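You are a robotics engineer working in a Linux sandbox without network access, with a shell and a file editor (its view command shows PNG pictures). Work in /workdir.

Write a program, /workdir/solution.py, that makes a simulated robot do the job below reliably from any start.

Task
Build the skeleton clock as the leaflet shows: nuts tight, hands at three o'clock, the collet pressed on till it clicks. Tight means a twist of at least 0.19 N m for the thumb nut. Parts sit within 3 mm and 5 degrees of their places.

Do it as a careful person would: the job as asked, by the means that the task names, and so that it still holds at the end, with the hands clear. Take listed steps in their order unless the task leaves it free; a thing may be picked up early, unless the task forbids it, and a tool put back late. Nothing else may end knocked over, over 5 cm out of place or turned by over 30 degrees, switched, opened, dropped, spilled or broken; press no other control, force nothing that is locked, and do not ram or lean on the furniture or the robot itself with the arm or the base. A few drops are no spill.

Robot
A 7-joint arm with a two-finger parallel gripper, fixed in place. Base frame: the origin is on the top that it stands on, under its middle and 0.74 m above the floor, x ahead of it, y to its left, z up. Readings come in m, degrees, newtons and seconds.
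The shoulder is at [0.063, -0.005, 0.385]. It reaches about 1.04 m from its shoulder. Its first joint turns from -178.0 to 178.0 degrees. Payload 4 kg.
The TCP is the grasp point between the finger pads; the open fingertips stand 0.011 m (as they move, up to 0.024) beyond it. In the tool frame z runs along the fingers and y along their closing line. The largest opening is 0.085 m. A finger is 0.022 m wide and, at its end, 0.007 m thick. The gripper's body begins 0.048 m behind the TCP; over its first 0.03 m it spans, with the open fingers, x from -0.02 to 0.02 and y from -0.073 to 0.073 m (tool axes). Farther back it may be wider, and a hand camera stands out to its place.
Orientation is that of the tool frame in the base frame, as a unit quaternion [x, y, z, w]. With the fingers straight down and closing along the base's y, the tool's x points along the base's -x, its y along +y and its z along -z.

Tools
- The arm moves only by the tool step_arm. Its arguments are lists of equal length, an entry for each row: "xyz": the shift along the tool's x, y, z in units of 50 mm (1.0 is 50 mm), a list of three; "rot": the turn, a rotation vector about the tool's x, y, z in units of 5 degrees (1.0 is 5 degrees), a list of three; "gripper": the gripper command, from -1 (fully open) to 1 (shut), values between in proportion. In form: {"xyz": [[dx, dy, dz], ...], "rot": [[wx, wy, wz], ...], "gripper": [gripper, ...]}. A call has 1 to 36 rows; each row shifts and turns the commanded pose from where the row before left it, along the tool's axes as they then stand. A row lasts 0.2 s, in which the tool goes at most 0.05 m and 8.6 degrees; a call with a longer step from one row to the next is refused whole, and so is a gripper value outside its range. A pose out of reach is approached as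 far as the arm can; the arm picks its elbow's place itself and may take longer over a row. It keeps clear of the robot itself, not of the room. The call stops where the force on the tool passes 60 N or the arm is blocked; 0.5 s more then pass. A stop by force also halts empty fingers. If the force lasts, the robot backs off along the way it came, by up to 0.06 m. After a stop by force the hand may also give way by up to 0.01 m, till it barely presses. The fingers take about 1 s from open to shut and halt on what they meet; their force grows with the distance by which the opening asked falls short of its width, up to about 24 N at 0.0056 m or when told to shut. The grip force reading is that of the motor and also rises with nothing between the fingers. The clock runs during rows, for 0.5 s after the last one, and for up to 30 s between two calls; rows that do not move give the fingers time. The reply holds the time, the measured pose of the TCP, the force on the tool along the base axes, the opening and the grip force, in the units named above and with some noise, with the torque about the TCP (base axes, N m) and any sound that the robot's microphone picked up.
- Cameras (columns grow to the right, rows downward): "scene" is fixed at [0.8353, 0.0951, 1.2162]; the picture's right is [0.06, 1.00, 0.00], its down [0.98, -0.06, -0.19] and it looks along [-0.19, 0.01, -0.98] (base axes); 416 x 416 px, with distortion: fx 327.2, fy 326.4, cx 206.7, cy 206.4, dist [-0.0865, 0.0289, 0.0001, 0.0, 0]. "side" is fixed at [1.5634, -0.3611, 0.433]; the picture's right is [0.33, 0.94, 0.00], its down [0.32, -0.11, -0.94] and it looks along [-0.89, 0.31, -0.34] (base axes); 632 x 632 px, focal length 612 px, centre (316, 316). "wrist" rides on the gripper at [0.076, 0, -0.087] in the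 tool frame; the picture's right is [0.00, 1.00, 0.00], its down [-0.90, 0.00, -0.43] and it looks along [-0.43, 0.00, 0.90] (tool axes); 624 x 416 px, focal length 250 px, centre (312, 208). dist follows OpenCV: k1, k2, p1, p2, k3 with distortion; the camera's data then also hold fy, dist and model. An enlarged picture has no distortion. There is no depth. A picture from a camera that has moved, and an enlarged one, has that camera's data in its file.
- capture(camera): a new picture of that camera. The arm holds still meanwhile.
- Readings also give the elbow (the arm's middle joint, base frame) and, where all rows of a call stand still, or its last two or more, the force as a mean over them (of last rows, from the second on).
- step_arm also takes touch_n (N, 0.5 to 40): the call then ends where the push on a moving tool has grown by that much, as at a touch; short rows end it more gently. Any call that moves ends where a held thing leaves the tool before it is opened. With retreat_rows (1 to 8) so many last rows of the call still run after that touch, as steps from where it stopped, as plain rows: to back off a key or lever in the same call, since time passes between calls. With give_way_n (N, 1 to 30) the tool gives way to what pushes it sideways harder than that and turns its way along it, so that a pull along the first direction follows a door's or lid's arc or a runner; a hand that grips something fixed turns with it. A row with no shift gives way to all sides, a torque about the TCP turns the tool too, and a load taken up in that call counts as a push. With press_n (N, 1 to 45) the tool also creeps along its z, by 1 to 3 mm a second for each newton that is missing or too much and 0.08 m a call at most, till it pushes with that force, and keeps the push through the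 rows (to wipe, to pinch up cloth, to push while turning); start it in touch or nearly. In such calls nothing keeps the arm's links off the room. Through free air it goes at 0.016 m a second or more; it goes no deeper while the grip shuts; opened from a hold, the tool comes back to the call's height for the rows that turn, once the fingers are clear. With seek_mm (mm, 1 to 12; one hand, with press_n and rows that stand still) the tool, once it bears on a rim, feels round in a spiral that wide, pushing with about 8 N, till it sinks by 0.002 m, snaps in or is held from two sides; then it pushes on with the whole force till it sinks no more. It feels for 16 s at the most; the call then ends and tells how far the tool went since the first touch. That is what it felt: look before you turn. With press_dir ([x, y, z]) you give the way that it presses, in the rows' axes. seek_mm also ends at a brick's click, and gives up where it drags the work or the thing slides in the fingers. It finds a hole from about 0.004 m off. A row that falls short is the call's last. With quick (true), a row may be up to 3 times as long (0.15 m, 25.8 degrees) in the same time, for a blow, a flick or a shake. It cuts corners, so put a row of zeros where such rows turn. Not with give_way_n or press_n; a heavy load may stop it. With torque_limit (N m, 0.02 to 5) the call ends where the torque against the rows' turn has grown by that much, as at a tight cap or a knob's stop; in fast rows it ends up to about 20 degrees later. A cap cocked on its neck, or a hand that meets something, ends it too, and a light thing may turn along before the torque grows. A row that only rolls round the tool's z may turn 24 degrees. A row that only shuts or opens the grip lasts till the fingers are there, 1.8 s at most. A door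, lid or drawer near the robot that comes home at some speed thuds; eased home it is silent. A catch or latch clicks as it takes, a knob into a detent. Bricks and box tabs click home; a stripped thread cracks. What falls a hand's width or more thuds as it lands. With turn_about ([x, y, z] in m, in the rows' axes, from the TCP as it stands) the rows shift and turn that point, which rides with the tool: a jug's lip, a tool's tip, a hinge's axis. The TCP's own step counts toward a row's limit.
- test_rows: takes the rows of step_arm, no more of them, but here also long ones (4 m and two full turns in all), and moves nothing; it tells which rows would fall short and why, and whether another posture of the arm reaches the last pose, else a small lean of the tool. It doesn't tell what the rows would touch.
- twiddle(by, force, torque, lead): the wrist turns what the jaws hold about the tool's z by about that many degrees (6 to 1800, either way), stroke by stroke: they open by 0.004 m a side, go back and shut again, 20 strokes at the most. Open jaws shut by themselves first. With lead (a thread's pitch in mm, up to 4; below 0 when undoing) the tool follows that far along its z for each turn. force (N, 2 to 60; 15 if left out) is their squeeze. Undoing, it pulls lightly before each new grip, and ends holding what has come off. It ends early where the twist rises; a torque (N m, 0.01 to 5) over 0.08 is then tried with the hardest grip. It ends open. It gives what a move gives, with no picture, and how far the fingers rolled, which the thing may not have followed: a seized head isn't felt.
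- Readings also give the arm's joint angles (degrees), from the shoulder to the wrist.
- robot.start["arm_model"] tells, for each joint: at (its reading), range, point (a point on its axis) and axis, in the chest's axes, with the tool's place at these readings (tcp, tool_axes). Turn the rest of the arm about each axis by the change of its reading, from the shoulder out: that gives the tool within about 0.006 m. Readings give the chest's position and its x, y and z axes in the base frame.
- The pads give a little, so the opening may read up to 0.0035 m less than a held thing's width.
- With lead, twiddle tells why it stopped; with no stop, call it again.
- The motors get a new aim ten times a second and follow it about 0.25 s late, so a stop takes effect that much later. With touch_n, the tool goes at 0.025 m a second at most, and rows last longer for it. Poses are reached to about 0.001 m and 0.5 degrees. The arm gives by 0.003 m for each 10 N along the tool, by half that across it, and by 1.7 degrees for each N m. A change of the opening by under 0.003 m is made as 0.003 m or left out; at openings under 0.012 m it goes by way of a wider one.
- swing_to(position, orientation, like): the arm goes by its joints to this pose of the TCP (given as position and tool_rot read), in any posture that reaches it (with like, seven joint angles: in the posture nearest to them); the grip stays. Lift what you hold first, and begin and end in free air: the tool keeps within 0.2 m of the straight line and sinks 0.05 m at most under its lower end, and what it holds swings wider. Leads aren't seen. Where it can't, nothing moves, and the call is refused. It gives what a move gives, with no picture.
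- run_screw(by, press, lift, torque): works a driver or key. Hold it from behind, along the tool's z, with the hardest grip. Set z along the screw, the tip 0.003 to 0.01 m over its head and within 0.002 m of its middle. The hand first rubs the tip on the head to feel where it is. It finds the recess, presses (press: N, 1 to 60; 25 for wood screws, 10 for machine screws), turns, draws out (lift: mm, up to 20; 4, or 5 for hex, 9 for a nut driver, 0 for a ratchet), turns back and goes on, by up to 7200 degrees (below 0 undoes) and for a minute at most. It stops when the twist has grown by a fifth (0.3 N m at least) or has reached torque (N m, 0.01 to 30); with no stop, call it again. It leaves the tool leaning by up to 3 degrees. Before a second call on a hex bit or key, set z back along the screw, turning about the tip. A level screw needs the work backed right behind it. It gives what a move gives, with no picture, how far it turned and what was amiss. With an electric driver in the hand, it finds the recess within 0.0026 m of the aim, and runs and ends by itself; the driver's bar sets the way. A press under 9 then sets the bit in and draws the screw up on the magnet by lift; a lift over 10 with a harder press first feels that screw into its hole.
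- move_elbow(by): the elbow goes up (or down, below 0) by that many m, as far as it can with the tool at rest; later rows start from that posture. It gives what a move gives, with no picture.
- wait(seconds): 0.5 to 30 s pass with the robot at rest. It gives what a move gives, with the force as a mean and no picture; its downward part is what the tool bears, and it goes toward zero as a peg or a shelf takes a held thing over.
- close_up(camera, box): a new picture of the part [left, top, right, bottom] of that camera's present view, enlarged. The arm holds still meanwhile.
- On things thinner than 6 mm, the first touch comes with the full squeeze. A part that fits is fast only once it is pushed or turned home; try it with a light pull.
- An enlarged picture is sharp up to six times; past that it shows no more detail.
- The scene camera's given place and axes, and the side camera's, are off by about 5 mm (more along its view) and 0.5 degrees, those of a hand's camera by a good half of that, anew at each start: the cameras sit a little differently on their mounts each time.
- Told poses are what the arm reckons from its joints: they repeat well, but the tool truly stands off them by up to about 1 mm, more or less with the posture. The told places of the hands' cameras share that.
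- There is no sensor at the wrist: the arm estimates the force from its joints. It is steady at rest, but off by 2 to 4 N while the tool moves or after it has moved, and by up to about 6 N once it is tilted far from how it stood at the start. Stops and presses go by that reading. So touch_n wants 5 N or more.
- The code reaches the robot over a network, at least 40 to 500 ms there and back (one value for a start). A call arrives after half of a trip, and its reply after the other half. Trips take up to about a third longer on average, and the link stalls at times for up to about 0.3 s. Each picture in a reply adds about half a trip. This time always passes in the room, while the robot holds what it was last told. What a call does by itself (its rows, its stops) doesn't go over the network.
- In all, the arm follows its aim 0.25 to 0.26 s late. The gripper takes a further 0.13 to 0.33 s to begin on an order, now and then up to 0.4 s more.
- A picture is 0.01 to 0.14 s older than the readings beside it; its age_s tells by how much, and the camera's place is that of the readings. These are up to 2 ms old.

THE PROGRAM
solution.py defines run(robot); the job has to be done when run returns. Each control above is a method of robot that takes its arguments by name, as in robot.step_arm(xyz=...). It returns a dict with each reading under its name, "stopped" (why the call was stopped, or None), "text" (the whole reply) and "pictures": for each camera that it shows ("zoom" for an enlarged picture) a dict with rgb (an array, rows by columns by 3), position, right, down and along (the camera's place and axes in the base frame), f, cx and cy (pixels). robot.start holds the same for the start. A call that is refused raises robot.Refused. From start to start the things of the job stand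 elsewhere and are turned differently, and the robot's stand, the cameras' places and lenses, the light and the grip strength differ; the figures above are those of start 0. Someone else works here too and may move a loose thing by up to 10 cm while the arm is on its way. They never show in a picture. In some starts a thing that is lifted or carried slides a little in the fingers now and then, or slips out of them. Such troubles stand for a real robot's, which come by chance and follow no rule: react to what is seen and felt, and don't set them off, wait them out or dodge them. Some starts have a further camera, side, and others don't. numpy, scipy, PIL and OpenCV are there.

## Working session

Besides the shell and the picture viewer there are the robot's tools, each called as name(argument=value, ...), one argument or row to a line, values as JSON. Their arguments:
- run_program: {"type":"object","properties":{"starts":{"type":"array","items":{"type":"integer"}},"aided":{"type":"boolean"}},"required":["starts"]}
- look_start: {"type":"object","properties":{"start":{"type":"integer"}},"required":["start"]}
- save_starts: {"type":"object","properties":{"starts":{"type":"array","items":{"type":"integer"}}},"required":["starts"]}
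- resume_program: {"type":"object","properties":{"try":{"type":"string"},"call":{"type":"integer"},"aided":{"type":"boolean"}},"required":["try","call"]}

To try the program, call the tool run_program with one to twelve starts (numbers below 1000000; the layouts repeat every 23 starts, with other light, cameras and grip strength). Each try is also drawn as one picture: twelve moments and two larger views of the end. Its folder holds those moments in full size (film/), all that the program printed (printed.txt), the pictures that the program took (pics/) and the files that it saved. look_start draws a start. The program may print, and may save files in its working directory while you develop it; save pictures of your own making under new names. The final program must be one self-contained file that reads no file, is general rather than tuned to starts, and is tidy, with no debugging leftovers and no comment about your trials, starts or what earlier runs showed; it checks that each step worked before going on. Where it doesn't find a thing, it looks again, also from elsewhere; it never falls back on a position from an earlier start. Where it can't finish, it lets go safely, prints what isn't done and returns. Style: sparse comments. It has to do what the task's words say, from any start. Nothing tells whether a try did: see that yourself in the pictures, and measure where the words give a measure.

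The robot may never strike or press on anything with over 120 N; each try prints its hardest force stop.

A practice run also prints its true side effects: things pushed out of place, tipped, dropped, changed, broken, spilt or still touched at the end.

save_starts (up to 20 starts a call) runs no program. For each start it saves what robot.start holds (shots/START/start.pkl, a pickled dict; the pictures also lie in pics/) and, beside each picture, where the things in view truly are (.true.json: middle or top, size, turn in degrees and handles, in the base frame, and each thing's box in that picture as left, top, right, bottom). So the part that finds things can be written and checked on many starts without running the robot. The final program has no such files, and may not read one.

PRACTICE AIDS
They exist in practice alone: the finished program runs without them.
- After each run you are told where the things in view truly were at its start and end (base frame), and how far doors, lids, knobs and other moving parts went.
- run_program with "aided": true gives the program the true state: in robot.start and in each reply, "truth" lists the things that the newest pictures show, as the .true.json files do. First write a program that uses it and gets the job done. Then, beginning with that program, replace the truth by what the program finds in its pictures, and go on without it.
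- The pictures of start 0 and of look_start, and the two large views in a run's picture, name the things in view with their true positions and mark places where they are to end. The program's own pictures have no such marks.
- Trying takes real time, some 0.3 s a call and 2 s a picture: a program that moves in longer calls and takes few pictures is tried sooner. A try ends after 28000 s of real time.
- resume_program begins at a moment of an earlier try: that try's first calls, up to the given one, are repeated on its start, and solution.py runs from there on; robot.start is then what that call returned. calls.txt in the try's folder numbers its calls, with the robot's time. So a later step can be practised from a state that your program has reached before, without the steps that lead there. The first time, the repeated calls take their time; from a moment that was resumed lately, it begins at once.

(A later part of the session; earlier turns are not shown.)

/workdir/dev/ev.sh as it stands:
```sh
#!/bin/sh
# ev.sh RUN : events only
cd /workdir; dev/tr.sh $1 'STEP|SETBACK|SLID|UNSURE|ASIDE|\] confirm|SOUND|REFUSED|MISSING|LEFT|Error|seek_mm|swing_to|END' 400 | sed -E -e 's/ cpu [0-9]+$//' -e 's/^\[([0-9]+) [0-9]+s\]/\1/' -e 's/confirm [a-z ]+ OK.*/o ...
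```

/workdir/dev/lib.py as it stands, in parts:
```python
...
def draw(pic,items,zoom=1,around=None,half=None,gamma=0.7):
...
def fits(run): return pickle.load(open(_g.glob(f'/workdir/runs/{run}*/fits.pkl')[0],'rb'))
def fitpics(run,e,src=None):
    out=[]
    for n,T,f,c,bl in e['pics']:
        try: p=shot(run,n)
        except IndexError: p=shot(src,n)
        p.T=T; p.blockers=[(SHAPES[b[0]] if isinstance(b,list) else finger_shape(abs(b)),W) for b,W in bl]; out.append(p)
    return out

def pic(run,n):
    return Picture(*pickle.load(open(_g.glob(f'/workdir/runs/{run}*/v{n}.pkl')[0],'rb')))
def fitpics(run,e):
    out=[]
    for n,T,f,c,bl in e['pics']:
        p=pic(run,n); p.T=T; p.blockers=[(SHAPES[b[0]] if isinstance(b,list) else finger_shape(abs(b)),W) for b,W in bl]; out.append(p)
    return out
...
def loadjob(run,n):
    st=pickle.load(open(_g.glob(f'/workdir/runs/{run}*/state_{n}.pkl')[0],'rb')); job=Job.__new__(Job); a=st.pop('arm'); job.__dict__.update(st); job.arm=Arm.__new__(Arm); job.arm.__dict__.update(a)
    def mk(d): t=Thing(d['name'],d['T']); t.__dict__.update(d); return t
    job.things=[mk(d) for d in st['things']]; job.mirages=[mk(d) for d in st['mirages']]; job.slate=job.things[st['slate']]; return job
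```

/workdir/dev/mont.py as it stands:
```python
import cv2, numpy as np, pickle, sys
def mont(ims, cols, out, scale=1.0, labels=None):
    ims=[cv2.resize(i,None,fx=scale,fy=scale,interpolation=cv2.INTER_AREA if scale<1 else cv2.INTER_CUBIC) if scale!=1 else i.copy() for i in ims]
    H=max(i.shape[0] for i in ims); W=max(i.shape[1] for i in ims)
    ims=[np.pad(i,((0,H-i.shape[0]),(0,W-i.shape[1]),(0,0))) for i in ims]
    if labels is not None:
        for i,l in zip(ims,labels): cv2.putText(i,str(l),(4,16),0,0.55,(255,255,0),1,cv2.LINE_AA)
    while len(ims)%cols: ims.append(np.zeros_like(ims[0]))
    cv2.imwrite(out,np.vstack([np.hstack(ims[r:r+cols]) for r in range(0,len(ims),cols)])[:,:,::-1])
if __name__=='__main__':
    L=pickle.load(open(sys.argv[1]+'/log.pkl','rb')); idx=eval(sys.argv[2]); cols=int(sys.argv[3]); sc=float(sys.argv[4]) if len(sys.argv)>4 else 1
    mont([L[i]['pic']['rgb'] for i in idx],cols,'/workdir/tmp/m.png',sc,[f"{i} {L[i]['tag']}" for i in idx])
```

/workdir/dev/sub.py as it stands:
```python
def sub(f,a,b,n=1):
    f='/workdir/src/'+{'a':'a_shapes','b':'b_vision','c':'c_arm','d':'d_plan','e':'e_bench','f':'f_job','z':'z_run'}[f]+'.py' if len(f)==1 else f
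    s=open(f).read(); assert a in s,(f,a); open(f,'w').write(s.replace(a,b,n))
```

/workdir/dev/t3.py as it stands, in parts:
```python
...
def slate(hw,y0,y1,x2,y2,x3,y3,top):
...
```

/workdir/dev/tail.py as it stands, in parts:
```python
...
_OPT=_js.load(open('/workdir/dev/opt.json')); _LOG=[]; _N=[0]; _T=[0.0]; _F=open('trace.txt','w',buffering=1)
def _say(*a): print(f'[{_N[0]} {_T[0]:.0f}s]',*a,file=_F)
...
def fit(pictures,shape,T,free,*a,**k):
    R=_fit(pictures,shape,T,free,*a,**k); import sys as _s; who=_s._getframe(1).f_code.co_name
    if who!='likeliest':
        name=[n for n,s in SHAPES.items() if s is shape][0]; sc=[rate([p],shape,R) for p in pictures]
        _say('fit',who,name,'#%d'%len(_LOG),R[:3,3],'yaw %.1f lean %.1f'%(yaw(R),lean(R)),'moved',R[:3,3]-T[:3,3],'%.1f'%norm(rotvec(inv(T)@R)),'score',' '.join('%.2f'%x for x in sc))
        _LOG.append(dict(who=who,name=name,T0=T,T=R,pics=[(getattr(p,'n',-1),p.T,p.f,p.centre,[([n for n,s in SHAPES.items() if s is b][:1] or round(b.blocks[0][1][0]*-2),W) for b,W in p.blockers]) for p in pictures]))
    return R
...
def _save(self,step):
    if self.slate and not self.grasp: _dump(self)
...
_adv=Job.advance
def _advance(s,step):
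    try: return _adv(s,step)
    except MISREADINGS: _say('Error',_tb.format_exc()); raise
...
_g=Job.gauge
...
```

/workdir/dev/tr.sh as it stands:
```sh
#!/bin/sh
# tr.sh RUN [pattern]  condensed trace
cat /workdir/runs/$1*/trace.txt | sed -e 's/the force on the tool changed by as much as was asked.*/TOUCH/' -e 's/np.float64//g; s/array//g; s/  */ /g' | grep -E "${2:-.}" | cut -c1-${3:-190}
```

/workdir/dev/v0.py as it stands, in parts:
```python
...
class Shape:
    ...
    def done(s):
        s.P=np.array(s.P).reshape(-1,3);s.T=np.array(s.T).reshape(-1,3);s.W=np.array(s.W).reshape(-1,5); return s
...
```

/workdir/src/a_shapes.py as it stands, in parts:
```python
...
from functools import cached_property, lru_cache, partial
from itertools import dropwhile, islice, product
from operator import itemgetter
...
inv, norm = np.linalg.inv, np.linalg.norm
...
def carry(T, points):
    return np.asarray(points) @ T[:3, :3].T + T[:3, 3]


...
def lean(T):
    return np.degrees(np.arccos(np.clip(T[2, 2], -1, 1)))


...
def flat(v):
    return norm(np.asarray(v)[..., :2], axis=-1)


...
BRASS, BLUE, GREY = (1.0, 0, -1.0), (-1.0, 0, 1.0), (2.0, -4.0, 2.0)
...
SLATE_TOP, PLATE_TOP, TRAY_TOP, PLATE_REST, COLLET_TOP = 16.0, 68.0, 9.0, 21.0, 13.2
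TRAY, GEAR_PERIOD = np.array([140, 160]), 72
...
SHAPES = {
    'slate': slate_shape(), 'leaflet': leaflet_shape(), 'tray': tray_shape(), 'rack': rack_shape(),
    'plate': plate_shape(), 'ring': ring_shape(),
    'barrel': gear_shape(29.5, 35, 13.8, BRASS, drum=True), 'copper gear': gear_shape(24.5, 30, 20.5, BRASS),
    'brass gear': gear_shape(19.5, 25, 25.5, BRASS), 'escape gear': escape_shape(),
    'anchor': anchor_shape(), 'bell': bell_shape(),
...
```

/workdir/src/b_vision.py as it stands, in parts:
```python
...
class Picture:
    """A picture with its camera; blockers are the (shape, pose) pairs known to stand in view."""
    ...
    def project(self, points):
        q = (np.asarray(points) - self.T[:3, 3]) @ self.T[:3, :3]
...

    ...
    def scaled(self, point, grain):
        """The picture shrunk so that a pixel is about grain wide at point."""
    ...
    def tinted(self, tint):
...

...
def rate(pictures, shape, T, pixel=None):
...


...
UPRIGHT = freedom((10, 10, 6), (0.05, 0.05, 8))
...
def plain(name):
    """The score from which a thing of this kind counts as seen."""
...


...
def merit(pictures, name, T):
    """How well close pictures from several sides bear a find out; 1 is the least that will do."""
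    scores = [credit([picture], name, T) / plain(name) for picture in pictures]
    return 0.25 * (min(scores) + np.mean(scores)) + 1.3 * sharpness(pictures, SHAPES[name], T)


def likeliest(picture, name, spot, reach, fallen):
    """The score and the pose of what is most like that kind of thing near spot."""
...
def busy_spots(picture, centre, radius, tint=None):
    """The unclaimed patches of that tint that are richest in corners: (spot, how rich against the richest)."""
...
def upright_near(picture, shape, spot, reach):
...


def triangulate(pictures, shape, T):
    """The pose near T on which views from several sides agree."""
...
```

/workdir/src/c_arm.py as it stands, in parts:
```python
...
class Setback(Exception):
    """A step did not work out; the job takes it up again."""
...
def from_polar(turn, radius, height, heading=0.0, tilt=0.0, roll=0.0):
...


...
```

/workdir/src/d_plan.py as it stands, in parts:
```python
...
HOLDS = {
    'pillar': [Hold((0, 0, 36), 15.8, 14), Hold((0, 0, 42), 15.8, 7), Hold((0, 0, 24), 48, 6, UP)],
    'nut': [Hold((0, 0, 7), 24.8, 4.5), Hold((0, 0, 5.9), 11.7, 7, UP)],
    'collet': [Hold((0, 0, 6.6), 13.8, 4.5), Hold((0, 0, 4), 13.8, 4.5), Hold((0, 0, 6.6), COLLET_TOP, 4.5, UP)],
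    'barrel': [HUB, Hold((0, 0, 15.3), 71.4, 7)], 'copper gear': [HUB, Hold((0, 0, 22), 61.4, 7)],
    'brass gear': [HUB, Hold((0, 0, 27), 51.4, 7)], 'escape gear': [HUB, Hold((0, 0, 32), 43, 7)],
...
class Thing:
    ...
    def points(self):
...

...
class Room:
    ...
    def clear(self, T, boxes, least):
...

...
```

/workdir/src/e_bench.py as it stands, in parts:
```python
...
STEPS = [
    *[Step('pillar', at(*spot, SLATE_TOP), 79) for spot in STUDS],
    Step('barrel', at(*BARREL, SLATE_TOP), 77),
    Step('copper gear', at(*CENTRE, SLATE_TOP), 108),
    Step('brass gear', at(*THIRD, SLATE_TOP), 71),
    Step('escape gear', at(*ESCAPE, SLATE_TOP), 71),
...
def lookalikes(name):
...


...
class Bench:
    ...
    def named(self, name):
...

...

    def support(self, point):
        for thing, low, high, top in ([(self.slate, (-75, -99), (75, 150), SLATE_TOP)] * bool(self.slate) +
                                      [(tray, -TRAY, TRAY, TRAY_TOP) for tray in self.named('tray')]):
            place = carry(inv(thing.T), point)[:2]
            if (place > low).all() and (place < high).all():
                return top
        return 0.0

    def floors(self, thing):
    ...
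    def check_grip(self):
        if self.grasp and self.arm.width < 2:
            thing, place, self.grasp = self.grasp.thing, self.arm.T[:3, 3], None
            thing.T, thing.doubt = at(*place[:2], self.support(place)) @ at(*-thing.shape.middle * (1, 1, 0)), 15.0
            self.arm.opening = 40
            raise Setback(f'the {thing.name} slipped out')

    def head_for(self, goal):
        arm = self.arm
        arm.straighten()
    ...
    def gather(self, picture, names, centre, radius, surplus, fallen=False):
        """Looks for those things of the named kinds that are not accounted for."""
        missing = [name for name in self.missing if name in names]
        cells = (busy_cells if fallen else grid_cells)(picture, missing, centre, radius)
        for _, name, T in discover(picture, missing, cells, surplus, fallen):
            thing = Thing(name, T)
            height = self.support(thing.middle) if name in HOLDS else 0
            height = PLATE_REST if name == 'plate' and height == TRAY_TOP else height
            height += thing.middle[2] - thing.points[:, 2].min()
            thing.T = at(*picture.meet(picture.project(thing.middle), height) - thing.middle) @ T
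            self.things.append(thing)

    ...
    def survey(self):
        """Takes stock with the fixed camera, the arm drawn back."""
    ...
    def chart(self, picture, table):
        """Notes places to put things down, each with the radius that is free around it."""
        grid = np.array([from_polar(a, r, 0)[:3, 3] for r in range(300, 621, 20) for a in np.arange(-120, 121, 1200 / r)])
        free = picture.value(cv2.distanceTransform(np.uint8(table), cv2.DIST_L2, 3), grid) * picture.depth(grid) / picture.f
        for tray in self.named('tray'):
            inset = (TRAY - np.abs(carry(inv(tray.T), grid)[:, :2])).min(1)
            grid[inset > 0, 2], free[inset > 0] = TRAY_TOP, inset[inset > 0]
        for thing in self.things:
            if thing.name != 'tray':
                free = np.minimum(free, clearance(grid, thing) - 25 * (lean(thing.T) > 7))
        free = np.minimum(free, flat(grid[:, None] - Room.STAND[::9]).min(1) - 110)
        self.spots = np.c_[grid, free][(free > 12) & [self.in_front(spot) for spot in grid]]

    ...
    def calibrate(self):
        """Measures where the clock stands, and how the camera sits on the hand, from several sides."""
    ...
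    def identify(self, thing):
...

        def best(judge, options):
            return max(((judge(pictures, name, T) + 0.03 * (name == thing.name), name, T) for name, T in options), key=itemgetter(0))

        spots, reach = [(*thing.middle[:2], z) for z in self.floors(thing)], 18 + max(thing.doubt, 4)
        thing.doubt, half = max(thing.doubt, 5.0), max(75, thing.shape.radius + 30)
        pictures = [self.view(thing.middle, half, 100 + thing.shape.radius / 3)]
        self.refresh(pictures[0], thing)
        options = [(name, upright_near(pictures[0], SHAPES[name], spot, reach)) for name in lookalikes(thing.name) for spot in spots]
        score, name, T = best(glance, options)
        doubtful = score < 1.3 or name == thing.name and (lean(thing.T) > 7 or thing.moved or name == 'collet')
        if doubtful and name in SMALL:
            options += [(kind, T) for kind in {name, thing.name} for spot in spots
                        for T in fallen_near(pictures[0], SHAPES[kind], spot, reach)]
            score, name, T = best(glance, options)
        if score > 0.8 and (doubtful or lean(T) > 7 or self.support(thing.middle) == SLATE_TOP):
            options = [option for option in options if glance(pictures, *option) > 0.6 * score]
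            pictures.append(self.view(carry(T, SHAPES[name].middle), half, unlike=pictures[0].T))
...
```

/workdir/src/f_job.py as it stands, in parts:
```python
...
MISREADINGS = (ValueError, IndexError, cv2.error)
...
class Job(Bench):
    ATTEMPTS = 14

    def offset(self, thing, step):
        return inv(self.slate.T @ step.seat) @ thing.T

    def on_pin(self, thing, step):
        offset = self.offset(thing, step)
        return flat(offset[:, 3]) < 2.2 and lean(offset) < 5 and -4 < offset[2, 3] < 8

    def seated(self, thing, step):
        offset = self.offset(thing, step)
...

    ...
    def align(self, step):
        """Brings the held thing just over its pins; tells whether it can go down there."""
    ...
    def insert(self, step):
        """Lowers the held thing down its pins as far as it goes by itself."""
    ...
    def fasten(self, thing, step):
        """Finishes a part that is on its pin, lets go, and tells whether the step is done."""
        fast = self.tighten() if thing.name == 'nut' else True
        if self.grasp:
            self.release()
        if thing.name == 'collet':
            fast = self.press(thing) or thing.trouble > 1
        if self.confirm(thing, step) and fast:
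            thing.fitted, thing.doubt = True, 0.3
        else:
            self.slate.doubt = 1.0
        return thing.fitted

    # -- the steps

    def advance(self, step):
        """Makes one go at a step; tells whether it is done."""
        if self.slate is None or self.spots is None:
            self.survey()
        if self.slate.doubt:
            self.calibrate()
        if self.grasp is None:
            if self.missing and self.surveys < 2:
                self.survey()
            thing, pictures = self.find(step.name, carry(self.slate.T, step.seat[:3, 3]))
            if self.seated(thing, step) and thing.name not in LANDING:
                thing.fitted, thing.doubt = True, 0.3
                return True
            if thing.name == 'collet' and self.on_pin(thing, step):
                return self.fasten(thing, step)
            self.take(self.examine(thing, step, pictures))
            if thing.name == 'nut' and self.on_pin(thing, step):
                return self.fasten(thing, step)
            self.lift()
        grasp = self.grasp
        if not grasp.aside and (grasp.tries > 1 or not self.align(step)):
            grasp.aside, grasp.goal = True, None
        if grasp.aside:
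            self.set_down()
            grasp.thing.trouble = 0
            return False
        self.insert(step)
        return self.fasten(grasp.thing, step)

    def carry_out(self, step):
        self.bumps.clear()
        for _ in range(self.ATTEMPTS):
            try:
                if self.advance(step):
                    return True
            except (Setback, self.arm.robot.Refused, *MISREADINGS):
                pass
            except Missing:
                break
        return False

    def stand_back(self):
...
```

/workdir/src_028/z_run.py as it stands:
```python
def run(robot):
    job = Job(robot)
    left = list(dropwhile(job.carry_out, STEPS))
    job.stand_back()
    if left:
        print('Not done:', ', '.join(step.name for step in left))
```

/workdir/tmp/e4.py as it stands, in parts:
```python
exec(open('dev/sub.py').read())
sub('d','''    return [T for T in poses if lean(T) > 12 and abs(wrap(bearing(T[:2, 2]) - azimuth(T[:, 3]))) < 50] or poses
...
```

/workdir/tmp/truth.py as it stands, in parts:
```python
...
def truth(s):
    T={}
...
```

```bash
cd /workdir && cat dev/t15.py && cat dev/t14.py && cat dev/build.sh && cat dev/tail.py && cat dev/lib.py && nproc && ls runs | tail -30
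```

```text
# identify on stored pictures
exec(open('/workdir/dev/lib.py').read())
def states(run): return sorted(int(f.split('_')[-1][:-4]) for f in _g.glob(f'/workdir/runs/{run}*/state_*.pkl'))
def case(run,ns,name,xy=None,ln=None):
    job=loadjob(run,max(s for s in states(run) if s<ns[0])); L=fits(run); P={}
    for e in L:
        if e['pics'][-1][0] in ns and e['pics'][-1][0] not in P: P[e['pics'][-1][0]]=fitpics(run,e)[-1]
    ps=[P[n] for n in ns]; it=iter(ps); job.view=lambda *a,**k: next(it)
    if xy is None: th=min(job.named(name),key=lambda t:norm(ps[0].project(t.middle)-(312,208)))
    else:
        th=Thing(name,at(*xy)@ry(ln or 0)); th.T=at(*(np.array(xy)-np.r_[th.middle[:2],th.points[:,2].min()]))@th.T; job.things.append(th)
    t=time.time()
    try: r=job.identify(th); msg='ok'
    except (Setback,StopIteration) as e: msg=repr(e); r=ps
    print(run[-2:],ns,name,'%.0fs'%(time.time()-t),msg,th.name,th.middle.round(1),'lean %.0f low %.1f'%(lean(th.T),th.points[:,2].min()),'merit %.2f'%merit(r,th.name,th.T),len(r),flush=True)
    return [draw(p,[(th.shape,th.T)],180,th.middle,th.shape.radius*1.3+3) for p in ps]
if __name__=='__main__':
    R='028_start'; ims=[]
    for c in [(R+'70',(482,484),'collet'),(R+'70',(505,507),'collet'),(R+'70',(551,553),'collet'),(R+'70',(165,167),'escape gear'),
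          (R+'37',(202,204),'anchor',(719,107,9),88),(R+'37',(225,227),'anchor'),(R+'56',(444,446),'nut',(239,-391,9),71),(R+'56',(448,450),'nut'),(R+'56',(488,490),'nut'),(R+'56',(420,422),'nut',(668,-127,68))]:
        ims+=case(*c)
    mont(ims,8,'/workdir/tmp/m.png',1,['']*len(ims))
exec(open('/workdir/dev/t8.py').read().split("if __name__")[0])
discover=_d
def scene(s):
    d=pickle.load(open(f'/workdir/shots/{s}/start.pkl','rb')); sh=d['pictures']['scene']
    K=np.array([[sh['f'],0,sh['cx']-.5],[0,sh['fy'],sh['cy']-.5],[0,0,1]]); f=sh['f']*2; K2=np.array([[f,0,415.5],[0,f,415.5],[0,0,1]])
    m=cv2.initUndistortRectifyMap(K,np.array(sh['dist']),None,K2,(832,832),cv2.CV_32FC1); p=Picture.taken(sh)
    return Picture(cv2.remap(sh['rgb'],*m,cv2.INTER_CUBIC),f,(415.5,415.5),p.T)
def first(run): return pic(run,min(int(f.split('/v')[-1][:-4]) for f in _g.glob(f'/workdir/runs/{run}*/v*.pkl')))
REAL={s:partial(first,f'025_start{s}') for s in (23,24,25,29,33,36,38,41)}
REAL.update({17:lambda:stitched([shot('011',n) for n in range(5,14)])})
REAL.update({s:partial(lambda s:stitched(oldlog(f'009_start{s}')[1][1:10]),s) for s in (1,13,14)})
#!/bin/sh
# build.sh '{"state":...}'  -> development build;  build.sh final -> plain build
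cd /workdir; cat src/[a-z]_*.py > solution.py
if [ "$1" != final ]; then cat dev/tail.py >> solution.py; echo "${1:-{\}}" > dev/opt.json; fi
python3 -c "import ast;ast.parse(open('solution.py').read())"; wc -l solution.py


# ---- development hooks
import pickle as _pk, time as _tm, os as _os, json as _js, traceback as _tb
np.set_printoptions(precision=1, suppress=True, linewidth=200)
_OPT=_js.load(open('/workdir/dev/opt.json')); _LOG=[]; _N=[0]; _T=[0.0]; _F=open('trace.txt','w',buffering=1)
def _say(*a): print(f'[{_N[0]} {_T[0]:.0f}s]',*a,file=_F)
class _Proxy:
    def __init__(s,r): s._r=r; s.start=r.start; s.Refused=r.Refused
    def __getattr__(s,k):
        f=getattr(s._r,k)
        def g(**kw):
            _N[0]+=1
            try: o=f(**kw)
            except Exception as e: _say('REFUSED',k,e); raise
            _T[0]=o.get('time_s',_T[0]); ex={a:b for a,b in kw.items() if a not in('xyz','rot','gripper','box')}
            if k!='close_up':
                skip=('time_s','position','tool_rot','ft_force','moment','grip_width','grip_force','joint angles','elbow','chest position','chest axes','text','pictures','stopped','truth','mean force',"joints allow a turn about the tool's z of")
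                _say('   ',k,len(kw.get('xyz',())),ex or '',*((np.array(o['position'])*1000,'F',np.array(o['ft_force']),'w %.1f'%(o['grip_width']*1000),np.round(o['joint angles']).astype(int)) if 'position' in o else ()),o.get('stopped') or '',{a:b for a,b in o.items() if a not in skip} or '')
            if o.get('heard'): _say('SOUND',o['heard'])
            return o
        return g
_taken=Picture.taken.__func__
def _tk(cls,shot): p=_taken(cls,shot); p.n=_N[0]; return p
Picture.taken=classmethod(_tk)
_fit=fit
def fit(pictures,shape,T,free,*a,**k):
    R=_fit(pictures,shape,T,free,*a,**k); import sys as _s; who=_s._getframe(1).f_code.co_name
    if who!='likeliest':
        name=[n for n,s in SHAPES.items() if s is shape][0]; sc=[rate([p],shape,R) for p in pictures]
        _say('fit',who,name,'#%d'%len(_LOG),R[:3,3],'yaw %.1f lean %.1f'%(yaw(R),lean(R)),'moved',R[:3,3]-T[:3,3],'%.1f'%norm(rotvec(inv(T)@R)),'score',' '.join('%.2f'%x for x in sc))
        _LOG.append(dict(who=who,name=name,T0=T,T=R,pics=[(getattr(p,'n',-1),p.T,p.f,p.centre,[([n for n,s in SHAPES.items() if s is b][:1] or round(b.blocks[0][1][0]*-2),W) for b,W in p.blockers]) for p in pictures]))
    return R
def _wrap(name,after=None,before=None):
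    f=getattr(Job,name)
    def g(self,*a,**k):
        if before: before(self,*a)
        t0=_tm.process_time(); r=f(self,*a,**k)
        if after: after(self,r,_tm.process_time()-t0,*a)
        return r
    setattr(Job,name,g)
def _dump(self):
    r=self.arm.robot; self.arm.robot=None; rep=self.arm.reply; self.arm.reply={k:v for k,v in rep.items() if k!='pictures'}
    st=dict(self.__dict__); st['arm']=dict(self.arm.__dict__); d=lambda L:[{k:v for k,v in t.__dict__.items() if k!='shape'} for t in L]
    st['things']=d(self.things); st['mirages']=d(self.mirages); st['slate']=self.things.index(self.slate); st['grasp']=None
    _pk.dump(st,open(f'state_{_N[0]}.pkl','wb')); self.arm.robot=r; self.arm.reply=rep; _pk.dump(_LOG,open('fits.pkl','wb'))
def _save(self,step):
    if self.slate and not self.grasp: _dump(self)
_wrap('advance',before=_save)
_adv=Job.advance
def _advance(s,step):
    try: return _adv(s,step)
    except MISREADINGS: _say('Error',_tb.format_exc()); raise
Job.advance=_advance
_wrap('clock_stays',lambda s,r,t,p,T:_say('clock_stays',r,*['%.2f'%search(p,s.landmark.shape,[T],k,0.4)[0][0] for k in (2,40)]))
_disc=discover
def discover(picture,names,cells,surplus,fallen=False):
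    t=_tm.process_time(); r=_disc(picture,names,cells,surplus,fallen)
    if names: _say('discover %.0fs'%(_tm.process_time()-t),'fallen' if fallen else '',' '.join(f'{n}:{sc:.2f}'+('/%d'%lean(T) if lean(T)>5 else '')+('@%d,%d'%tuple(T[:2,3]) if fallen else '') for sc,n,T in r),'MISSING %s'%list((Counter(names)-Counter(n for _,n,_ in r)).elements()) if len(r)<len(names) else '')
    return r
_wrap('calibrate',lambda s,r,t:_say('seating',s.arm.seating[:3,3],rotvec(s.arm.seating)*10,'drift',s.drift[:2,3]))
_wrap('identify',lambda s,r,t,th:_say('identified %.0fs'%t,th.name,th.T[:3,3],'lean %.0f'%lean(th.T),'%.2f'%rate(r,th.shape,th.T),len(r)))
_wrap('choose_grasp',lambda s,r,t,*a:_say('grasp %.1fs cost %.1f'%(t,r.cost),polar(r.tool),'->',polar(r.goal@inv(r.held)),'hold at',carry(r.held,r.hold.point)-(0,0,fingertip(r.hold.width)),'ASIDE' if r.aside else ''))
_g=Job.gauge
def _gauge(s,p):
    h=s.grasp.held; r=_g(s,p); g=s.grasp; d=carry(g.held,g.hold.point)-carry(h,g.hold.point); w=rotvec(g.held@inv(h))
    _say('gauged',g.thing.name,d,w,'%.2f'%rate([p],g.thing.shape,g.thing.T),'SLID' if norm(d)>1.5 or norm(w)>3 else '','' if r else 'UNSURE'); return r
Job.gauge=_gauge
_wrap('release',before=lambda s,*a:_say('release at',(inv(s.slate.T)@s.arm.T@s.grasp.held)[:3,3]))
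_wrap('confirm',lambda s,r,t,th,st:_say('confirm',th.name,'OK' if r else 'NOT',s.offset(th,st)[:3,3],'yaw %.1f lean %.1f'%(yaw(s.offset(th,st)),lean(s.offset(th,st)))))
_lk=Arm.look
def _look(s,*a):
    p=_lk(s,*a); _keep(p); _say('    look p%d f %.0f'%(p.n,p.f)); return p
Arm.look=_look
def _keep(p): p.n=_N[0]; _pk.dump((p.rgb,p.f,p.centre,p.T),open(f'v{p.n}.pkl','wb'))
_ov=Arm.overview
def _overview(s,*a):
    p=_ov(s,*a); _keep(p); _say('overview p%d'%p.n); return p
Arm.overview=_overview
_si=Setback.__init__
def _sb(self,*a): _say('SETBACK',*a); Exception.__init__(self,*a)
Setback.__init__=_sb
def _load(robot,path):
    st=_pk.load(open(path,'rb')); job=Job(robot); a=st.pop('arm'); a['robot']=robot; job.arm.__dict__.update(a); job.arm.note(robot.start)
    def mk(d): t=Thing(d['name'],d['T']); t.__dict__.update(d); return t
    job.__dict__.update(st); job.things=[mk(d) for d in st['things']]; job.mirages=[mk(d) for d in st['mirages']]; job.slate=job.things[st['slate']]; _N[0]=int(path.split('_')[-1][:-4]); return job
_run=run
def run(robot):
    robot=_Proxy(robot); STEPS[:]=[s for s in STEPS if s.name not in _OPT.get('skip',()) and s.name in _OPT.get('only',KIT)]
    try:
        if _OPT.get('script'): exec(open(_OPT["script"]).read(),{**globals(),"robot":robot})
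        elif _OPT.get('state'):
            job=_load(robot,_OPT['state'])
            job.ATTEMPTS=_OPT.get('attempts',14); _say('LEFT',[s.name for s in dropwhile(job.carry_out,STEPS[sum(t.fitted for t in job.things):_OPT.get('until')])]); job.stand_back()
        else: Job.ATTEMPTS=_OPT.get('attempts',14); STEPS[:]=STEPS[:_OPT.get('until')]; _run(robot)
    except BaseException: _say(_tb.format_exc()); print(_tb.format_exc()[-300:])
    _pk.dump(_LOG,open('fits.pkl','wb')); import resource as _rs; _say('END cpu %.0f mem %.0f'%(_tm.process_time(),_rs.getrusage(0).ru_maxrss/1024))
import glob as _g, pickle, sys, time, json
for _f in sorted(_g.glob('/workdir/src/[a-y]_*.py')): exec(compile(open(_f).read(),_f,'exec'))
sys.path[:0]=['/workdir/dev','/workdir/tmp']
from mont import mont
from truth import truth
np.set_printoptions(precision=2, suppress=True, linewidth=170)
KIND={'slate clock back':'slate','clock pillar':'pillar','spring barrel':'barrel','large copper gear':'copper gear','small brass gear':'brass gear','steel escape gear':'escape gear','pallet anchor':'anchor','pierced clock plate':'plate','clock bell':'bell','thumb nut':'nut','chapter ring':'ring','hour hand':'hour hand','minute hand':'minute hand'}
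OFF={'slate':(0,38),'plate':(0,5),'anchor':(0,-8),'hour hand':(0,15.5),'minute hand':(0,26.5)}
def true_poses(s):
    out=[]
    for t in truth(s):
        k=KIND.get(t['name'],t['name']); o=OFF.get(k,(0,0))
        out.append((k,at(t['centre'][0]*1000,t['centre'][1]*1000,t['foot_top_z'][0]*1000)@rz(t['yaw'])@at(-o[0],-o[1]),t['tilt']))
    return out
def draw(pic,items,zoom=1,around=None,half=None,gamma=0.7):
    rgb=pic.rgb; c=np.zeros(2)
    if around is not None:
        h=int(half*pic.f/pic.depth(around)); c=np.round(pic.project(around)).astype(int)-h; rgb=window(rgb,c,(2*h,2*h)); zoom=zoom/(2*h)
    im=cv2.resize(rgb,None,fx=zoom,fy=zoom,interpolation=cv2.INTER_CUBIC); im=(255*(im/255.)**gamma).astype(np.uint8)
    for sh,T in items:
        X,uv,n=pic.outline(sh,T)
        for p,q in zip((uv-c+.5)*zoom-.5,n):
            t=np.array([q[1],-q[0]])*1.0; cv2.line(im,tuple(((p-t)*16).astype(int)),tuple(((p+t)*16).astype(int)),(255,0,255),1,cv2.LINE_AA,4)
    return im
def oldlog(run):
    L=pickle.load(open(f'/workdir/runs/{run}/log.pkl','rb')); return L,[Picture.taken(l['pic']) for l in L]
def picfile(run,n):
    f=_g.glob(f'/workdir/runs/{run}*/pics/{n:03d}_zoom.png')[0]; return f
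def shot(run,n):
    f=picfile(run,n); j=json.load(open(f[:-3]+'json')); j['rgb']=np.ascontiguousarray(cv2.imread(f)[:,:,::-1]); return Picture.taken(j)
def mosaics(run):
    ns=sorted(int(f.split('/')[-1].split('_')[0]) for f in _g.glob(f'/workdir/runs/{run}*/pics/*_zoom.json'))
    ns=[n for n in ns if cv2.imread(picfile(run,n)).shape[1]==416] if len(ns)<40 else [n for n in ns[:12] if cv2.imread(picfile(run,n)).shape[1]==416]
    return stitched([shot(run,n) for n in ns[:9]])
def fits(run): return pickle.load(open(_g.glob(f'/workdir/runs/{run}*/fits.pkl')[0],'rb'))
def fitpics(run,e,src=None):
    out=[]
    for n,T,f,c,bl in e['pics']:
        try: p=shot(run,n)
        except IndexError: p=shot(src,n)
        p.T=T; p.blockers=[(SHAPES[b[0]] if isinstance(b,list) else finger_shape(abs(b)),W) for b,W in bl]; out.append(p)
    return out

def pic(run,n):
    return Picture(*pickle.load(open(_g.glob(f'/workdir/runs/{run}*/v{n}.pkl')[0],'rb')))
def fitpics(run,e):
    out=[]
    for n,T,f,c,bl in e['pics']:
        p=pic(run,n); p.T=T; p.blockers=[(SHAPES[b[0]] if isinstance(b,list) else finger_shape(abs(b)),W) for b,W in bl]; out.append(p)
    return out
def rect(p,T,half,k=12):
    g=(np.indices((2*half*k,)*2).transpose(2,1,0)+.5)/k-half; g[...,1]*=-1
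    uv=p.project(carry(T,np.dstack([g,0*g[...,0]]).reshape(-1,3))).reshape(*g.shape)
    return cv2.remap(p.rgb,np.float32(uv),None,cv2.INTER_CUBIC)
from types import SimpleNamespace as NS
def loadjob(run,n):
    st=pickle.load(open(_g.glob(f'/workdir/runs/{run}*/state_{n}.pkl')[0],'rb')); job=Job.__new__(Job); a=st.pop('arm'); job.__dict__.update(st); job.arm=Arm.__new__(Arm); job.arm.__dict__.update(a)
    def mk(d): t=Thing(d['name'],d['T']); t.__dict__.update(d); return t
    job.things=[mk(d) for d in st['things']]; job.mirages=[mk(d) for d in st['mirages']]; job.slate=job.things[st['slate']]; return job
2
023_start0
024_start17
025_start23
025_start24
025_start25
025_start29
025_start33
025_start36
025_start38
025_start41
026_start23
026_start24
026_start41
026_start47
027_start23
027_start24
027_start25
027_start36
027_start38
027_start41
027_start57
027_start58
028_start26
028_start28
028_start30
028_start37
028_start44
028_start56
028_start59
028_start70
```

```bash
cd /workdir && cat > tmp/e1.py <<'EOF'
exec(open('dev/sub.py').read())
sub('e','''    def support(self, point):
        for thing, low, high, top in ([(self.slate, (-75, -99), (75, 150), SLATE_TOP)] * bool(self.slate) +
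                                      [(tray, -TRAY, TRAY, TRAY_TOP) for tray in self.named('tray')]):
            place = carry(inv(thing.T), point)[:2]
            if (place > low).all() and (place < high).all():
                return top
        return 0.0
''','''    def support(self, points, inset=0.0):
        """The height of the slate, tray or table under each point."""
        heights = 0.0
        for thing, low, high, top in ([(self.slate, (-75, -99), (75, 150), SLATE_TOP)] * bool(self.slate) +
                                      [(tray, -TRAY, TRAY, TRAY_TOP) for tray in self.named('tray')]):
            places = carry(inv(thing.T), points)[..., :2]
            heights = np.maximum(heights, top * (np.minimum(places - low, high - places).min(-1) > inset))
        return heights

    def intrudes(self, name, T):
        """Whether such a thing at T would reach into its support, or be one that is fitted already."""
        thing = Thing(name, T)
        return (self.support(thing.points, 6) - thing.points[:, 2]).max() > 3.5 or any(
            other.fitted and other.name == name and norm(other.middle - thing.middle) < 12 for other in self.things)
''')
sub('e','''            return max(((judge(pictures, name, T) + 0.03 * (name == thing.name), name, T) for name, T in options), key=itemgetter(0))
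''','''            return max(((judge(pictures, name, T) + 0.03 * (name == thing.name) - 0.55 * self.intrudes(name, T), name, T)
                        for name, T in options), key=itemgetter(0))
''')
sub('e','''        options = [(name, upright_near(pictures[0], SHAPES[name], spot, reach)) for name in lookalikes(thing.name) for spot in spots]
''','''        kinds = [name for name in lookalikes(thing.name) if self.named(name) or name in self.missing]
        options = [(name, upright_near(pictures[0], SHAPES[name], spot, reach)) for name in kinds for spot in spots]
''')
sub('e','''            thing = Thing(name, T)
            height = self.support(thing.middle) if name in HOLDS else 0
''','''            thing = Thing(name, T)
            height = self.support(thing.middle) if name in HOLDS else 0
            thing.doubt = 15.0 if height == SLATE_TOP else 5.0
''')
sub('e','''            self.arm.opening = 40
            raise Setback(f'the {thing.name} slipped out')
''','''            self.arm.opening = 40
            if flat(place - self.slate.middle) < 160:
                self.slate.doubt = 1.0
            raise Setback(f'the {thing.name} slipped out')
''')
sub('e','''            for thing in self.things:
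                if thing is not mark:
                    thing.T = self.drift @ thing.T
''','''            for thing in self.things:
                if thing is not mark:
                    thing.T = self.drift @ thing.T
        return pictures
''')
sub('f','''    ATTEMPTS = 14

''','''    ATTEMPTS = 24

    @property
    def left(self):
        return STEPS[sum(thing.fitted for thing in self.things):]

''')
sub('f','''    def advance(self, step):
        """Makes one go at a step; tells whether it is done."""
        if self.slate is None or self.spots is None:
            self.survey()
        if self.slate.doubt:
            self.calibrate()
''','''    def review(self, pictures):
        """Takes back the steps of the hands if these have been knocked."""
        for step in STEPS[:-len(self.left)][::-1]:
            if not step.name.endswith('hand'):
                break
            hand = next(thing for thing in self.things if thing.name == step.name and thing.fitted)
            hand.T = fit(pictures, hand.shape, hand.T, UPRIGHT)
            if rate(pictures, hand.shape, hand.T) > plain(hand.name) and self.seated(hand, step):
                break
            hand.fitted, hand.doubt = False, 15.0

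    def advance(self):
        """Makes one go at the next step."""
        if self.slate is None or self.spots is None:
            self.survey()
        if self.slate.doubt:
            self.review(self.calibrate())
        step = self.left[0]
''')
sub('f','''                thing.fitted, thing.doubt = True, 0.3
                return True
            if thing.name == 'collet' and''','''                return self.accept(thing)
            if thing.name == 'collet' and''')
sub('f','''        if not grasp.aside and (grasp.tries > 1 or not self.align(step)):
''','''        if not grasp.aside and (grasp.thing.name != step.name or grasp.tries > 1 or not self.align(step)):
''')
sub('f','''            grasp.thing.trouble = 0
            return False
        self.insert(step)
        return self.fasten(grasp.thing, step)

    def carry_out(self, step):
        self.bumps.clear()
        for _ in range(self.ATTEMPTS):
            try:
                if self.advance(step):
                    return True
            except (Setback, self.arm.robot.Refused, *MISREADINGS):
                pass
            except Missing:
                break
        return False
''','''            grasp.thing.trouble = 0
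        else:
            self.insert(step)
            self.fasten(grasp.thing, step)

    def build(self):
        goes = Counter()
        with suppress(Missing):
            while self.left and goes[len(self.left)] < self.ATTEMPTS:
                goes[len(self.left)] += 1
                with suppress(Setback, self.arm.robot.Refused, *MISREADINGS):
                    self.advance()
''')
sub('f','''        """Finishes a part that is on its pin, lets go, and tells whether the step is done."""
''','''        """Finishes a part that is on its pin and lets go."""
''')
sub('f','''            thing.fitted, thing.doubt = True, 0.3
        else:
            self.slate.doubt = 1.0
        return thing.fitted
''','''            self.accept(thing)
        else:
            self.slate.doubt = 1.0

    def accept(self, thing):
        thing.fitted, thing.doubt = True, 0.3
        self.bumps.clear()
''')
sub('z','''    left = list(dropwhile(job.carry_out, STEPS))
    job.stand_back()
    if left:
        print('Not done:', ', '.join(step.name for step in left))''','''    job.build()
    job.stand_back()
    if job.left:
        print('Not done:', ', '.join(step.name for step in job.left))''')
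sub('a','from itertools import dropwhile, islice, product','from itertools import islice, product')
sub('dev/tail.py','def _save(self,step):\n','def _save(self):\n    step=self.left[0]\n')
sub('dev/tail.py','''def _advance(s,step):
    try: return _adv(s,step)''','''def _advance(s):
    try: return _adv(s)''')
sub('dev/tail.py',"""job.ATTEMPTS=_OPT.get('attempts',14); _say('LEFT',[s.name for s in dropwhile(job.carry_out,STEPS[sum(t.fitted for t in job.things):_OPT.get('until')])]); job.stand_back()""","""job.ATTEMPTS=_OPT.get('attempts',24); STEPS[:]=STEPS[:_OPT.get('until')]; job.build(); _say('LEFT',[s.name for s in job.left]); job.stand_back()""")
sub('dev/tail.py',"Job.ATTEMPTS=_OPT.get('attempts',14)","Job.ATTEMPTS=_OPT.get('attempts',24)")
EOF
python3 tmp/e1.py && time python3 dev/t15.py
```

```text
70 (482, 484) collet 2s ok collet [ 479.8 -357.8    6.7] lean 180 low 0.1 merit 1.77 2
70 (505, 507) collet 2s ok collet [ 281.  -460.3    6.2] lean 89 low -0.8 merit 1.76 2
70 (551, 553) collet 2s ok collet [ 584.4 -236.6    5.9] lean 90 low -1.0 merit 1.73 2
70 (165, 167) escape gear 7s ok escape gear [760.4 -76.4  14. ] lean 67 low -2.5 merit 1.73 2
37 (202, 204) anchor 22s ok anchor [695.8 102.7  22.1] lean 90 low 9.1 merit 1.55 2
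37 (225, 227) anchor 10s ok anchor [487.5 448.8  13.2] lean 90 low -0.1 merit 1.46 2
56 (444, 446) nut 1s Gone('the nut is not where it was') nut [ 239.  -391.    21.6] lean 71 low 9.0 merit 0.09 2
56 (448, 450) nut 3s Gone('the nut is not where it was') nut [ 237.2 -378.8    5.9] lean 99 low -7.2 merit 0.93 2
56 (488, 490) nut 2s ok nut [ 215.2 -599.4   12.2] lean 100 low -0.9 merit 1.10 2
56 (420, 422) nut 1s ok nut [ 667.4 -127.3   73.3] lean 180 low 67.4 merit 1.37 2
real	0m52.893s
user	0m52.735s
sys	0m0.202s
```

```bash
cd /workdir && cat > dev/t16.py <<'EOF'
# merit of the stored examine / identify views
exec(open('/workdir/dev/lib.py').read())
from collections import defaultdict
M=defaultdict(list)
for run in sys.argv[1:]:
    seen={}
    for e in fits(run):
        if e['who']=='triangulate': seen[(e['name'],tuple(p[0] for p in e['pics']))]=e
    for (name,ns),e in seen.items():
        ps=fitpics(run,e); T=triangulate(ps,SHAPES[name],e['T']); M[name].append((round(merit(ps,name,T),2),run[-2:],ns[-1],round(lean(T))))
for n,v in M.items():
    v.sort(); print(n,len(v),'median',v[len(v)//2][0],'low',' '.join('%.2f(%s p%d/%d)'%x for x in v[:5]))
EOF
time python3 dev/t16.py 028_start{59,26,28,30,44,37,70} 027_start{57,58}
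```

```text
pillar 61 median 1.59 low 0.14(70 p507/0) 0.15(70 p553/0) 0.19(70 p614/0) 0.21(44 p531/0) 0.22(44 p510/0)
nut 45 median 1.12 low 0.37(58 p90/10) 0.47(44 p524/55) 0.48(57 p349/13) 0.50(57 p88/171) 0.53(59 p570/9)
collet 30 median 1.0 low 0.19(44 p590/159) 0.24(44 p540/180) 0.28(44 p524/10) 0.30(44 p531/162) 0.31(44 p520/10)
barrel 10 median 1.7 low 0.43(59 p158/0) 1.62(37 p103/0) 1.63(57 p137/0) 1.64(30 p104/0) 1.67(59 p124/0)
copper gear 24 median 1.67 low 0.56(59 p158/30) 1.54(59 p160/41) 1.56(26 p292/0) 1.58(26 p154/0) 1.58(26 p258/0)
brass gear 9 median 1.54 low 0.51(59 p158/74) 1.48(57 p176/0) 1.48(59 p178/0) 1.50(30 p142/0) 1.54(58 p170/0)
escape gear 30 median 0.29 low -0.68(28 p173/5) -0.21(28 p311/80) -0.19(28 p205/100) -0.15(70 p167/45) -0.12(28 p274/92)
anchor 31 median 0.43 low 0.14(37 p341/121) 0.15(37 p393/42) 0.17(37 p268/148) 0.20(59 p475/0) 0.27(37 p386/94)
plate 6 median 1.77 low 1.69(59 p297/0) 1.70(57 p248/0) 1.71(30 p229/0) 1.77(70 p226/0) 1.78(58 p232/0)
bell 24 median 0.16 low -0.40(28 p209/133) -0.24(28 p205/126) -0.21(28 p239/139) -0.19(28 p301/125) -0.17(28 p274/118)
ring 5 median 1.98 low 1.90(30 p371/0) 1.95(57 p291/0) 1.98(59 p449/0) 2.00(70 p424/0) 2.03(58 p280/0)
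hour hand 27 median 0.53 low 0.08(37 p393/13) 0.23(37 p341/0) 0.27(37 p324/13) 0.28(37 p320/12) 0.38(37 p386/14)
minute hand 27 median 0.68 low 0.17(37 p393/60) 0.29(37 p274/92) 0.44(37 p227/5) 0.45(37 p329/112) 0.47(37 p294/42)
real	1m25.990s
user	1m24.761s
sys	0m0.752s
```

```bash
cd /workdir && cat > dev/t16.py <<'EOF'
# merit of the stored examine / identify views, best kind per picture set
exec(open('/workdir/dev/lib.py').read())
from collections import defaultdict
M=defaultdict(list)
for run in sys.argv[1:]:
    seen={}; B={}
    for e in fits(run):
        if e['who']=='triangulate': seen[(e['name'],tuple(p[0] for p in e['pics']))]=e
    C=Counter(ns for n,ns in seen)
    for (name,ns),e in seen.items():
        if C[ns]>1: continue
        ps=fitpics(run,e); T=triangulate(ps,SHAPES[name],e['T']); M[name].append((round(merit(ps,name,T),2),run[-2:],ns[-1],round(lean(T))))
for n,v in M.items():
    v.sort(); print(n,len(v),'median',v[len(v)//2][0],'low',' '.join('%.2f(%s p%d/%d)'%x for x in v[:5]))
EOF
time python3 dev/t16.py 028_start{59,26,28,30,44,37,70} 027_start{57,58}
```

```text
pillar 39 median 1.66 low 1.52(37 p46/0) 1.52(59 p64/0) 1.53(58 p92/90) 1.55(30 p28/0) 1.55(57 p68/0)
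barrel 9 median 1.7 low 1.62(37 p103/0) 1.63(57 p137/0) 1.64(30 p104/0) 1.67(59 p124/0) 1.70(26 p103/0)
copper gear 23 median 1.67 low 1.54(59 p160/41) 1.56(26 p292/0) 1.58(26 p154/0) 1.58(26 p258/0) 1.60(26 p191/0)
brass gear 8 median 1.59 low 1.48(57 p176/0) 1.48(59 p178/0) 1.50(30 p142/0) 1.54(58 p170/0) 1.59(37 p144/0)
escape gear 12 median 1.68 low -0.68(28 p173/5) 1.51(59 p258/0) 1.58(70 p187/0) 1.62(44 p302/0) 1.63(44 p315/0)
anchor 9 median 1.66 low 0.90(37 p186/0) 1.36(37 p206/89) 1.45(37 p229/90) 1.65(59 p277/0) 1.66(57 p223/0)
plate 6 median 1.77 low 1.69(59 p297/0) 1.70(57 p248/0) 1.71(30 p229/0) 1.77(70 p226/0) 1.78(58 p232/0)
bell 6 median 1.76 low 1.72(59 p322/0) 1.73(58 p256/0) 1.75(57 p270/0) 1.76(30 p251/0) 1.77(44 p376/0)
nut 23 median 1.51 low 0.85(44 p566/94) 0.87(44 p592/75) 0.92(44 p542/73) 0.99(44 p604/73) 1.02(44 p512/75)
ring 5 median 1.98 low 1.90(30 p371/0) 1.95(57 p291/0) 1.98(59 p449/0) 2.00(70 p424/0) 2.03(58 p280/0)
hour hand 5 median 1.91 low 0.93(59 p477/9) 1.85(57 p308/0) 1.91(58 p299/0) 1.91(59 p500/0) 1.94(70 p442/0)
minute hand 5 median 1.89 low 1.63(59 p548/4) 1.89(59 p517/0) 1.89(70 p461/0) 1.94(57 p327/0) 1.96(58 p320/0)
collet 8 median 1.7 low 1.00(70 p509/20) 1.24(70 p616/19) 1.28(70 p555/19) 1.30(70 p661/18) 1.70(70 p486/180)
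real	0m42.127s
user	0m41.786s
sys	0m0.517s
```

```bash
cd /workdir && cat > tmp/e2.py <<'EOF'
exec(open('dev/sub.py').read())
sub('b','return 0.25 * (min(scores) + np.mean(scores)) + 1.3 * sharpness','return 0.21 * (min(scores) + np.mean(scores)) + 1.1 * sharpness')
sub('e','- 0.55 * self.intrudes','- 0.45 * self.intrudes')
EOF
python3 tmp/e2.py; for s in 56 37 28 70 44; do echo $s $(grep -h "overview p" runs/028_start$s/trace.txt | awk '{print $4}'); done
cat > dev/t17.py <<'EOF'
# surveys on stored overviews: python3 dev/t17.py run:pic ...
exec(open('/workdir/dev/lib.py').read())
def states(run): return sorted(int(f.split('_')[-1][:-4]) for f in _g.glob(f'/workdir/runs/{run}*/state_*.pkl'))
_d=discover
def discover(picture,names,cells,surplus,fallen=False):
    r=_d(picture,names,cells,surplus,fallen)
    if fallen and names: print('   fallen pass',' '.join(f'{n}:{sc:.2f}/%d@%d,%d'%(lean(T),*T[:2,3]) for sc,n,T in r),'MISSING',list((Counter(names)-Counter(n for _,n,_ in r)).elements()))
    return r
for a in sys.argv[1:]:
    run,n,*drop=a.split(':'); n=int(n); ss=[s for s in states(run) if s<n]
    job=loadjob(run,max(ss) if ss else min(states(run)))
    if not ss: job.things=[]; job.slate=job.drift=None
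    job.things=[t for t in job.things if t.name not in drop or t.fitted]; job.mirages=[]
    job.arm.T=from_polar(0,240,450); job.travel=lambda T:None; job.arm.overview=lambda:pic(run,n); t=time.time(); print(a); job.survey(); print('   %.0fs'%(time.time()-t),'missing',job.missing,'hints',[tuple(np.int32(h[:2]).tolist()) for h in job.hints],flush=True)
EOF
```

```text
56 p11 p33 p442
37 p11 p200 p261 p316 p351
28 p11 p187 p225 p258
70 p11
44 p11 p506
```

```bash
cd /workdir && python3 dev/t17.py 028_start56:11 028_start56:442:nut 028_start37:200:anchor 028_start37:261:anchor "028_start28:187:escape gear" "028_start28:225:escape gear" 028_start70:11 028_start44:506:nut; bash dev/ev.sh 028_start28 150 | tail -32 | head -14
```

```text
028_start56:11
   fallen pass bell:0.72/0@322,-429 escape gear:0.44/0@758,-43 MISSING ['hour hand']
   70s missing ['hour hand'] hints [(857, 25), (218, -683), (831, 33), (367, -537), (1037, 130), (103, -282)]
028_start56:442:nut
   fallen pass nut:0.93/103@231,-382 MISSING ['hour hand']
   8s missing ['hour hand'] hints [(852, 26), (213, -681), (826, 34), (1031, 131), (362, -536), (124, -302)]
028_start37:200:anchor
   fallen pass anchor:0.83/88@718,111 MISSING []
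   16s missing [] hints [(978, 77), (389, 635), (-43, -376), (131, -238), (662, 100), (742, -63)]
028_start37:261:anchor
   fallen pass anchor:0.71/90@397,494 MISSING []
   14s missing [] hints [(978, 77), (-43, -376), (389, 635), (131, -238), (742, -63), (403, -493)]
028_start28:187:escape gear
   fallen pass escape gear:0.50/137@675,-91 MISSING []
   16s missing [] hints [(82, -467), (-115, -126), (377, -525), (1059, 129), (970, 51), (359, -454)]
028_start28:225:escape gear
   fallen pass escape gear:0.50/138@675,-91 MISSING []
   21s missing [] hints [(82, -467), (377, -525), (-144, -113), (1059, 129), (970, 51), (359, -454)]
028_start70:11
   fallen pass bell:0.69/0@351,-398 collet:1.06/162@485,-365 escape gear:0.52/140@752,-76 MISSING []
   67s missing [] hints [(1088, 239), (978, 75), (684, 16), (600, 84), (531, 148), (436, -469)]
028_start44:506:nut
   2s missing [] hints [(251, -417), (158, -322), (1003, 27), (-22, -477), (913, -44), (342, -518)]
pil pil pil pil bar cop bra 169 escape gear;173 !views of the escape gear disagree;173 escape gear;175 !escape gear is not where it was;177 MISSING ['escape gear'];189 !escape gear is not where it was;193 !escape gear is not where it was;195 !escape gear is not where it was;197 !escape gear is not where it was;201 !escape gear is not where it was;205 !escape gear is not where it was;209 !escape gear is not where it was;225 MISSING ['escape gear'];229 !escape gear is not where it was;231 !escape gear is not where it was;235 !escape gear is not where it was;239 !escape gear is not where it was;243 !escape gear is not where it was;246 !escape gear is not where it was;258 MISSING ['escape gear'];264 !escape gear is not where it was;266 !escape gear is not where it was;268 !escape gear is not where it was;270 !escape gear is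 not where it was;274 !escape gear is not where it was;278 !escape gear is not where it was;285 !that is the bell;287 MISSING ['escape gear'];289 MISSING ['escape gear'];291 MISSING ['escape gear'];293 MISSING ['escape gear'];295 MISSING ['escape gear'];301 !escape gear is not where it was;303 MISSING ['escape gear'];305 MISSING ['escape gear'];311 !escape gear is not where it was;313 MISSING ['escape gear'];319 !escape gear is not where it was;323 MISSING ['escape gear'];334 !escape gear is not where it was;336 MISSING ['escape gear'];338 END cpu 709 mem 385;
```

```bash
cd /workdir && python3 - <<'EOF'
exec(open('/workdir/dev/lib.py').read())
print([ (t['name'],np.round(np.array(t['centre'])*1000),t['tilt'],t['yaw']) for t in truth(10) if 'hand' in t['name']])
p=pic('028_start56',11); c=[np.array(t['centre'])*1000 for t in truth(10) if t['name']=='hour hand'][0]
print(p.project(c), p.rgb.shape)
a=draw(p,[],500,c,120)
v=p.scaled(c,1.3); q=Picture(np.uint8(np.dstack([v.tinted(BLUE)]*3)*255),v.f,v.centre,v.T)
mont([a,draw(q,[],500,c,120,1)],2,'/workdir/tmp/m.png',1,['',''])
print([(s.round(),round(r,2)) for s,r in busy_spots(p,c,700,BLUE)])
print(likeliest(p,'hour hand',(c[0],c[1],7),24,True))
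EOF
```

```text
[('hour hand', array([844.,  36.,  13.]), 23, 69.0), ('minute hand', array([824., 142.,  14.]), 0, 44.0)]
[893.3  694.44] (1194, 1194, 3)
[(array([845., 119.,   7.]), np.float32(1.0)), (array([861.,  25.,   7.]), np.float32(0.82)), (array([792., 121.,   7.]), np.float32(0.71))]
(0, None)
```

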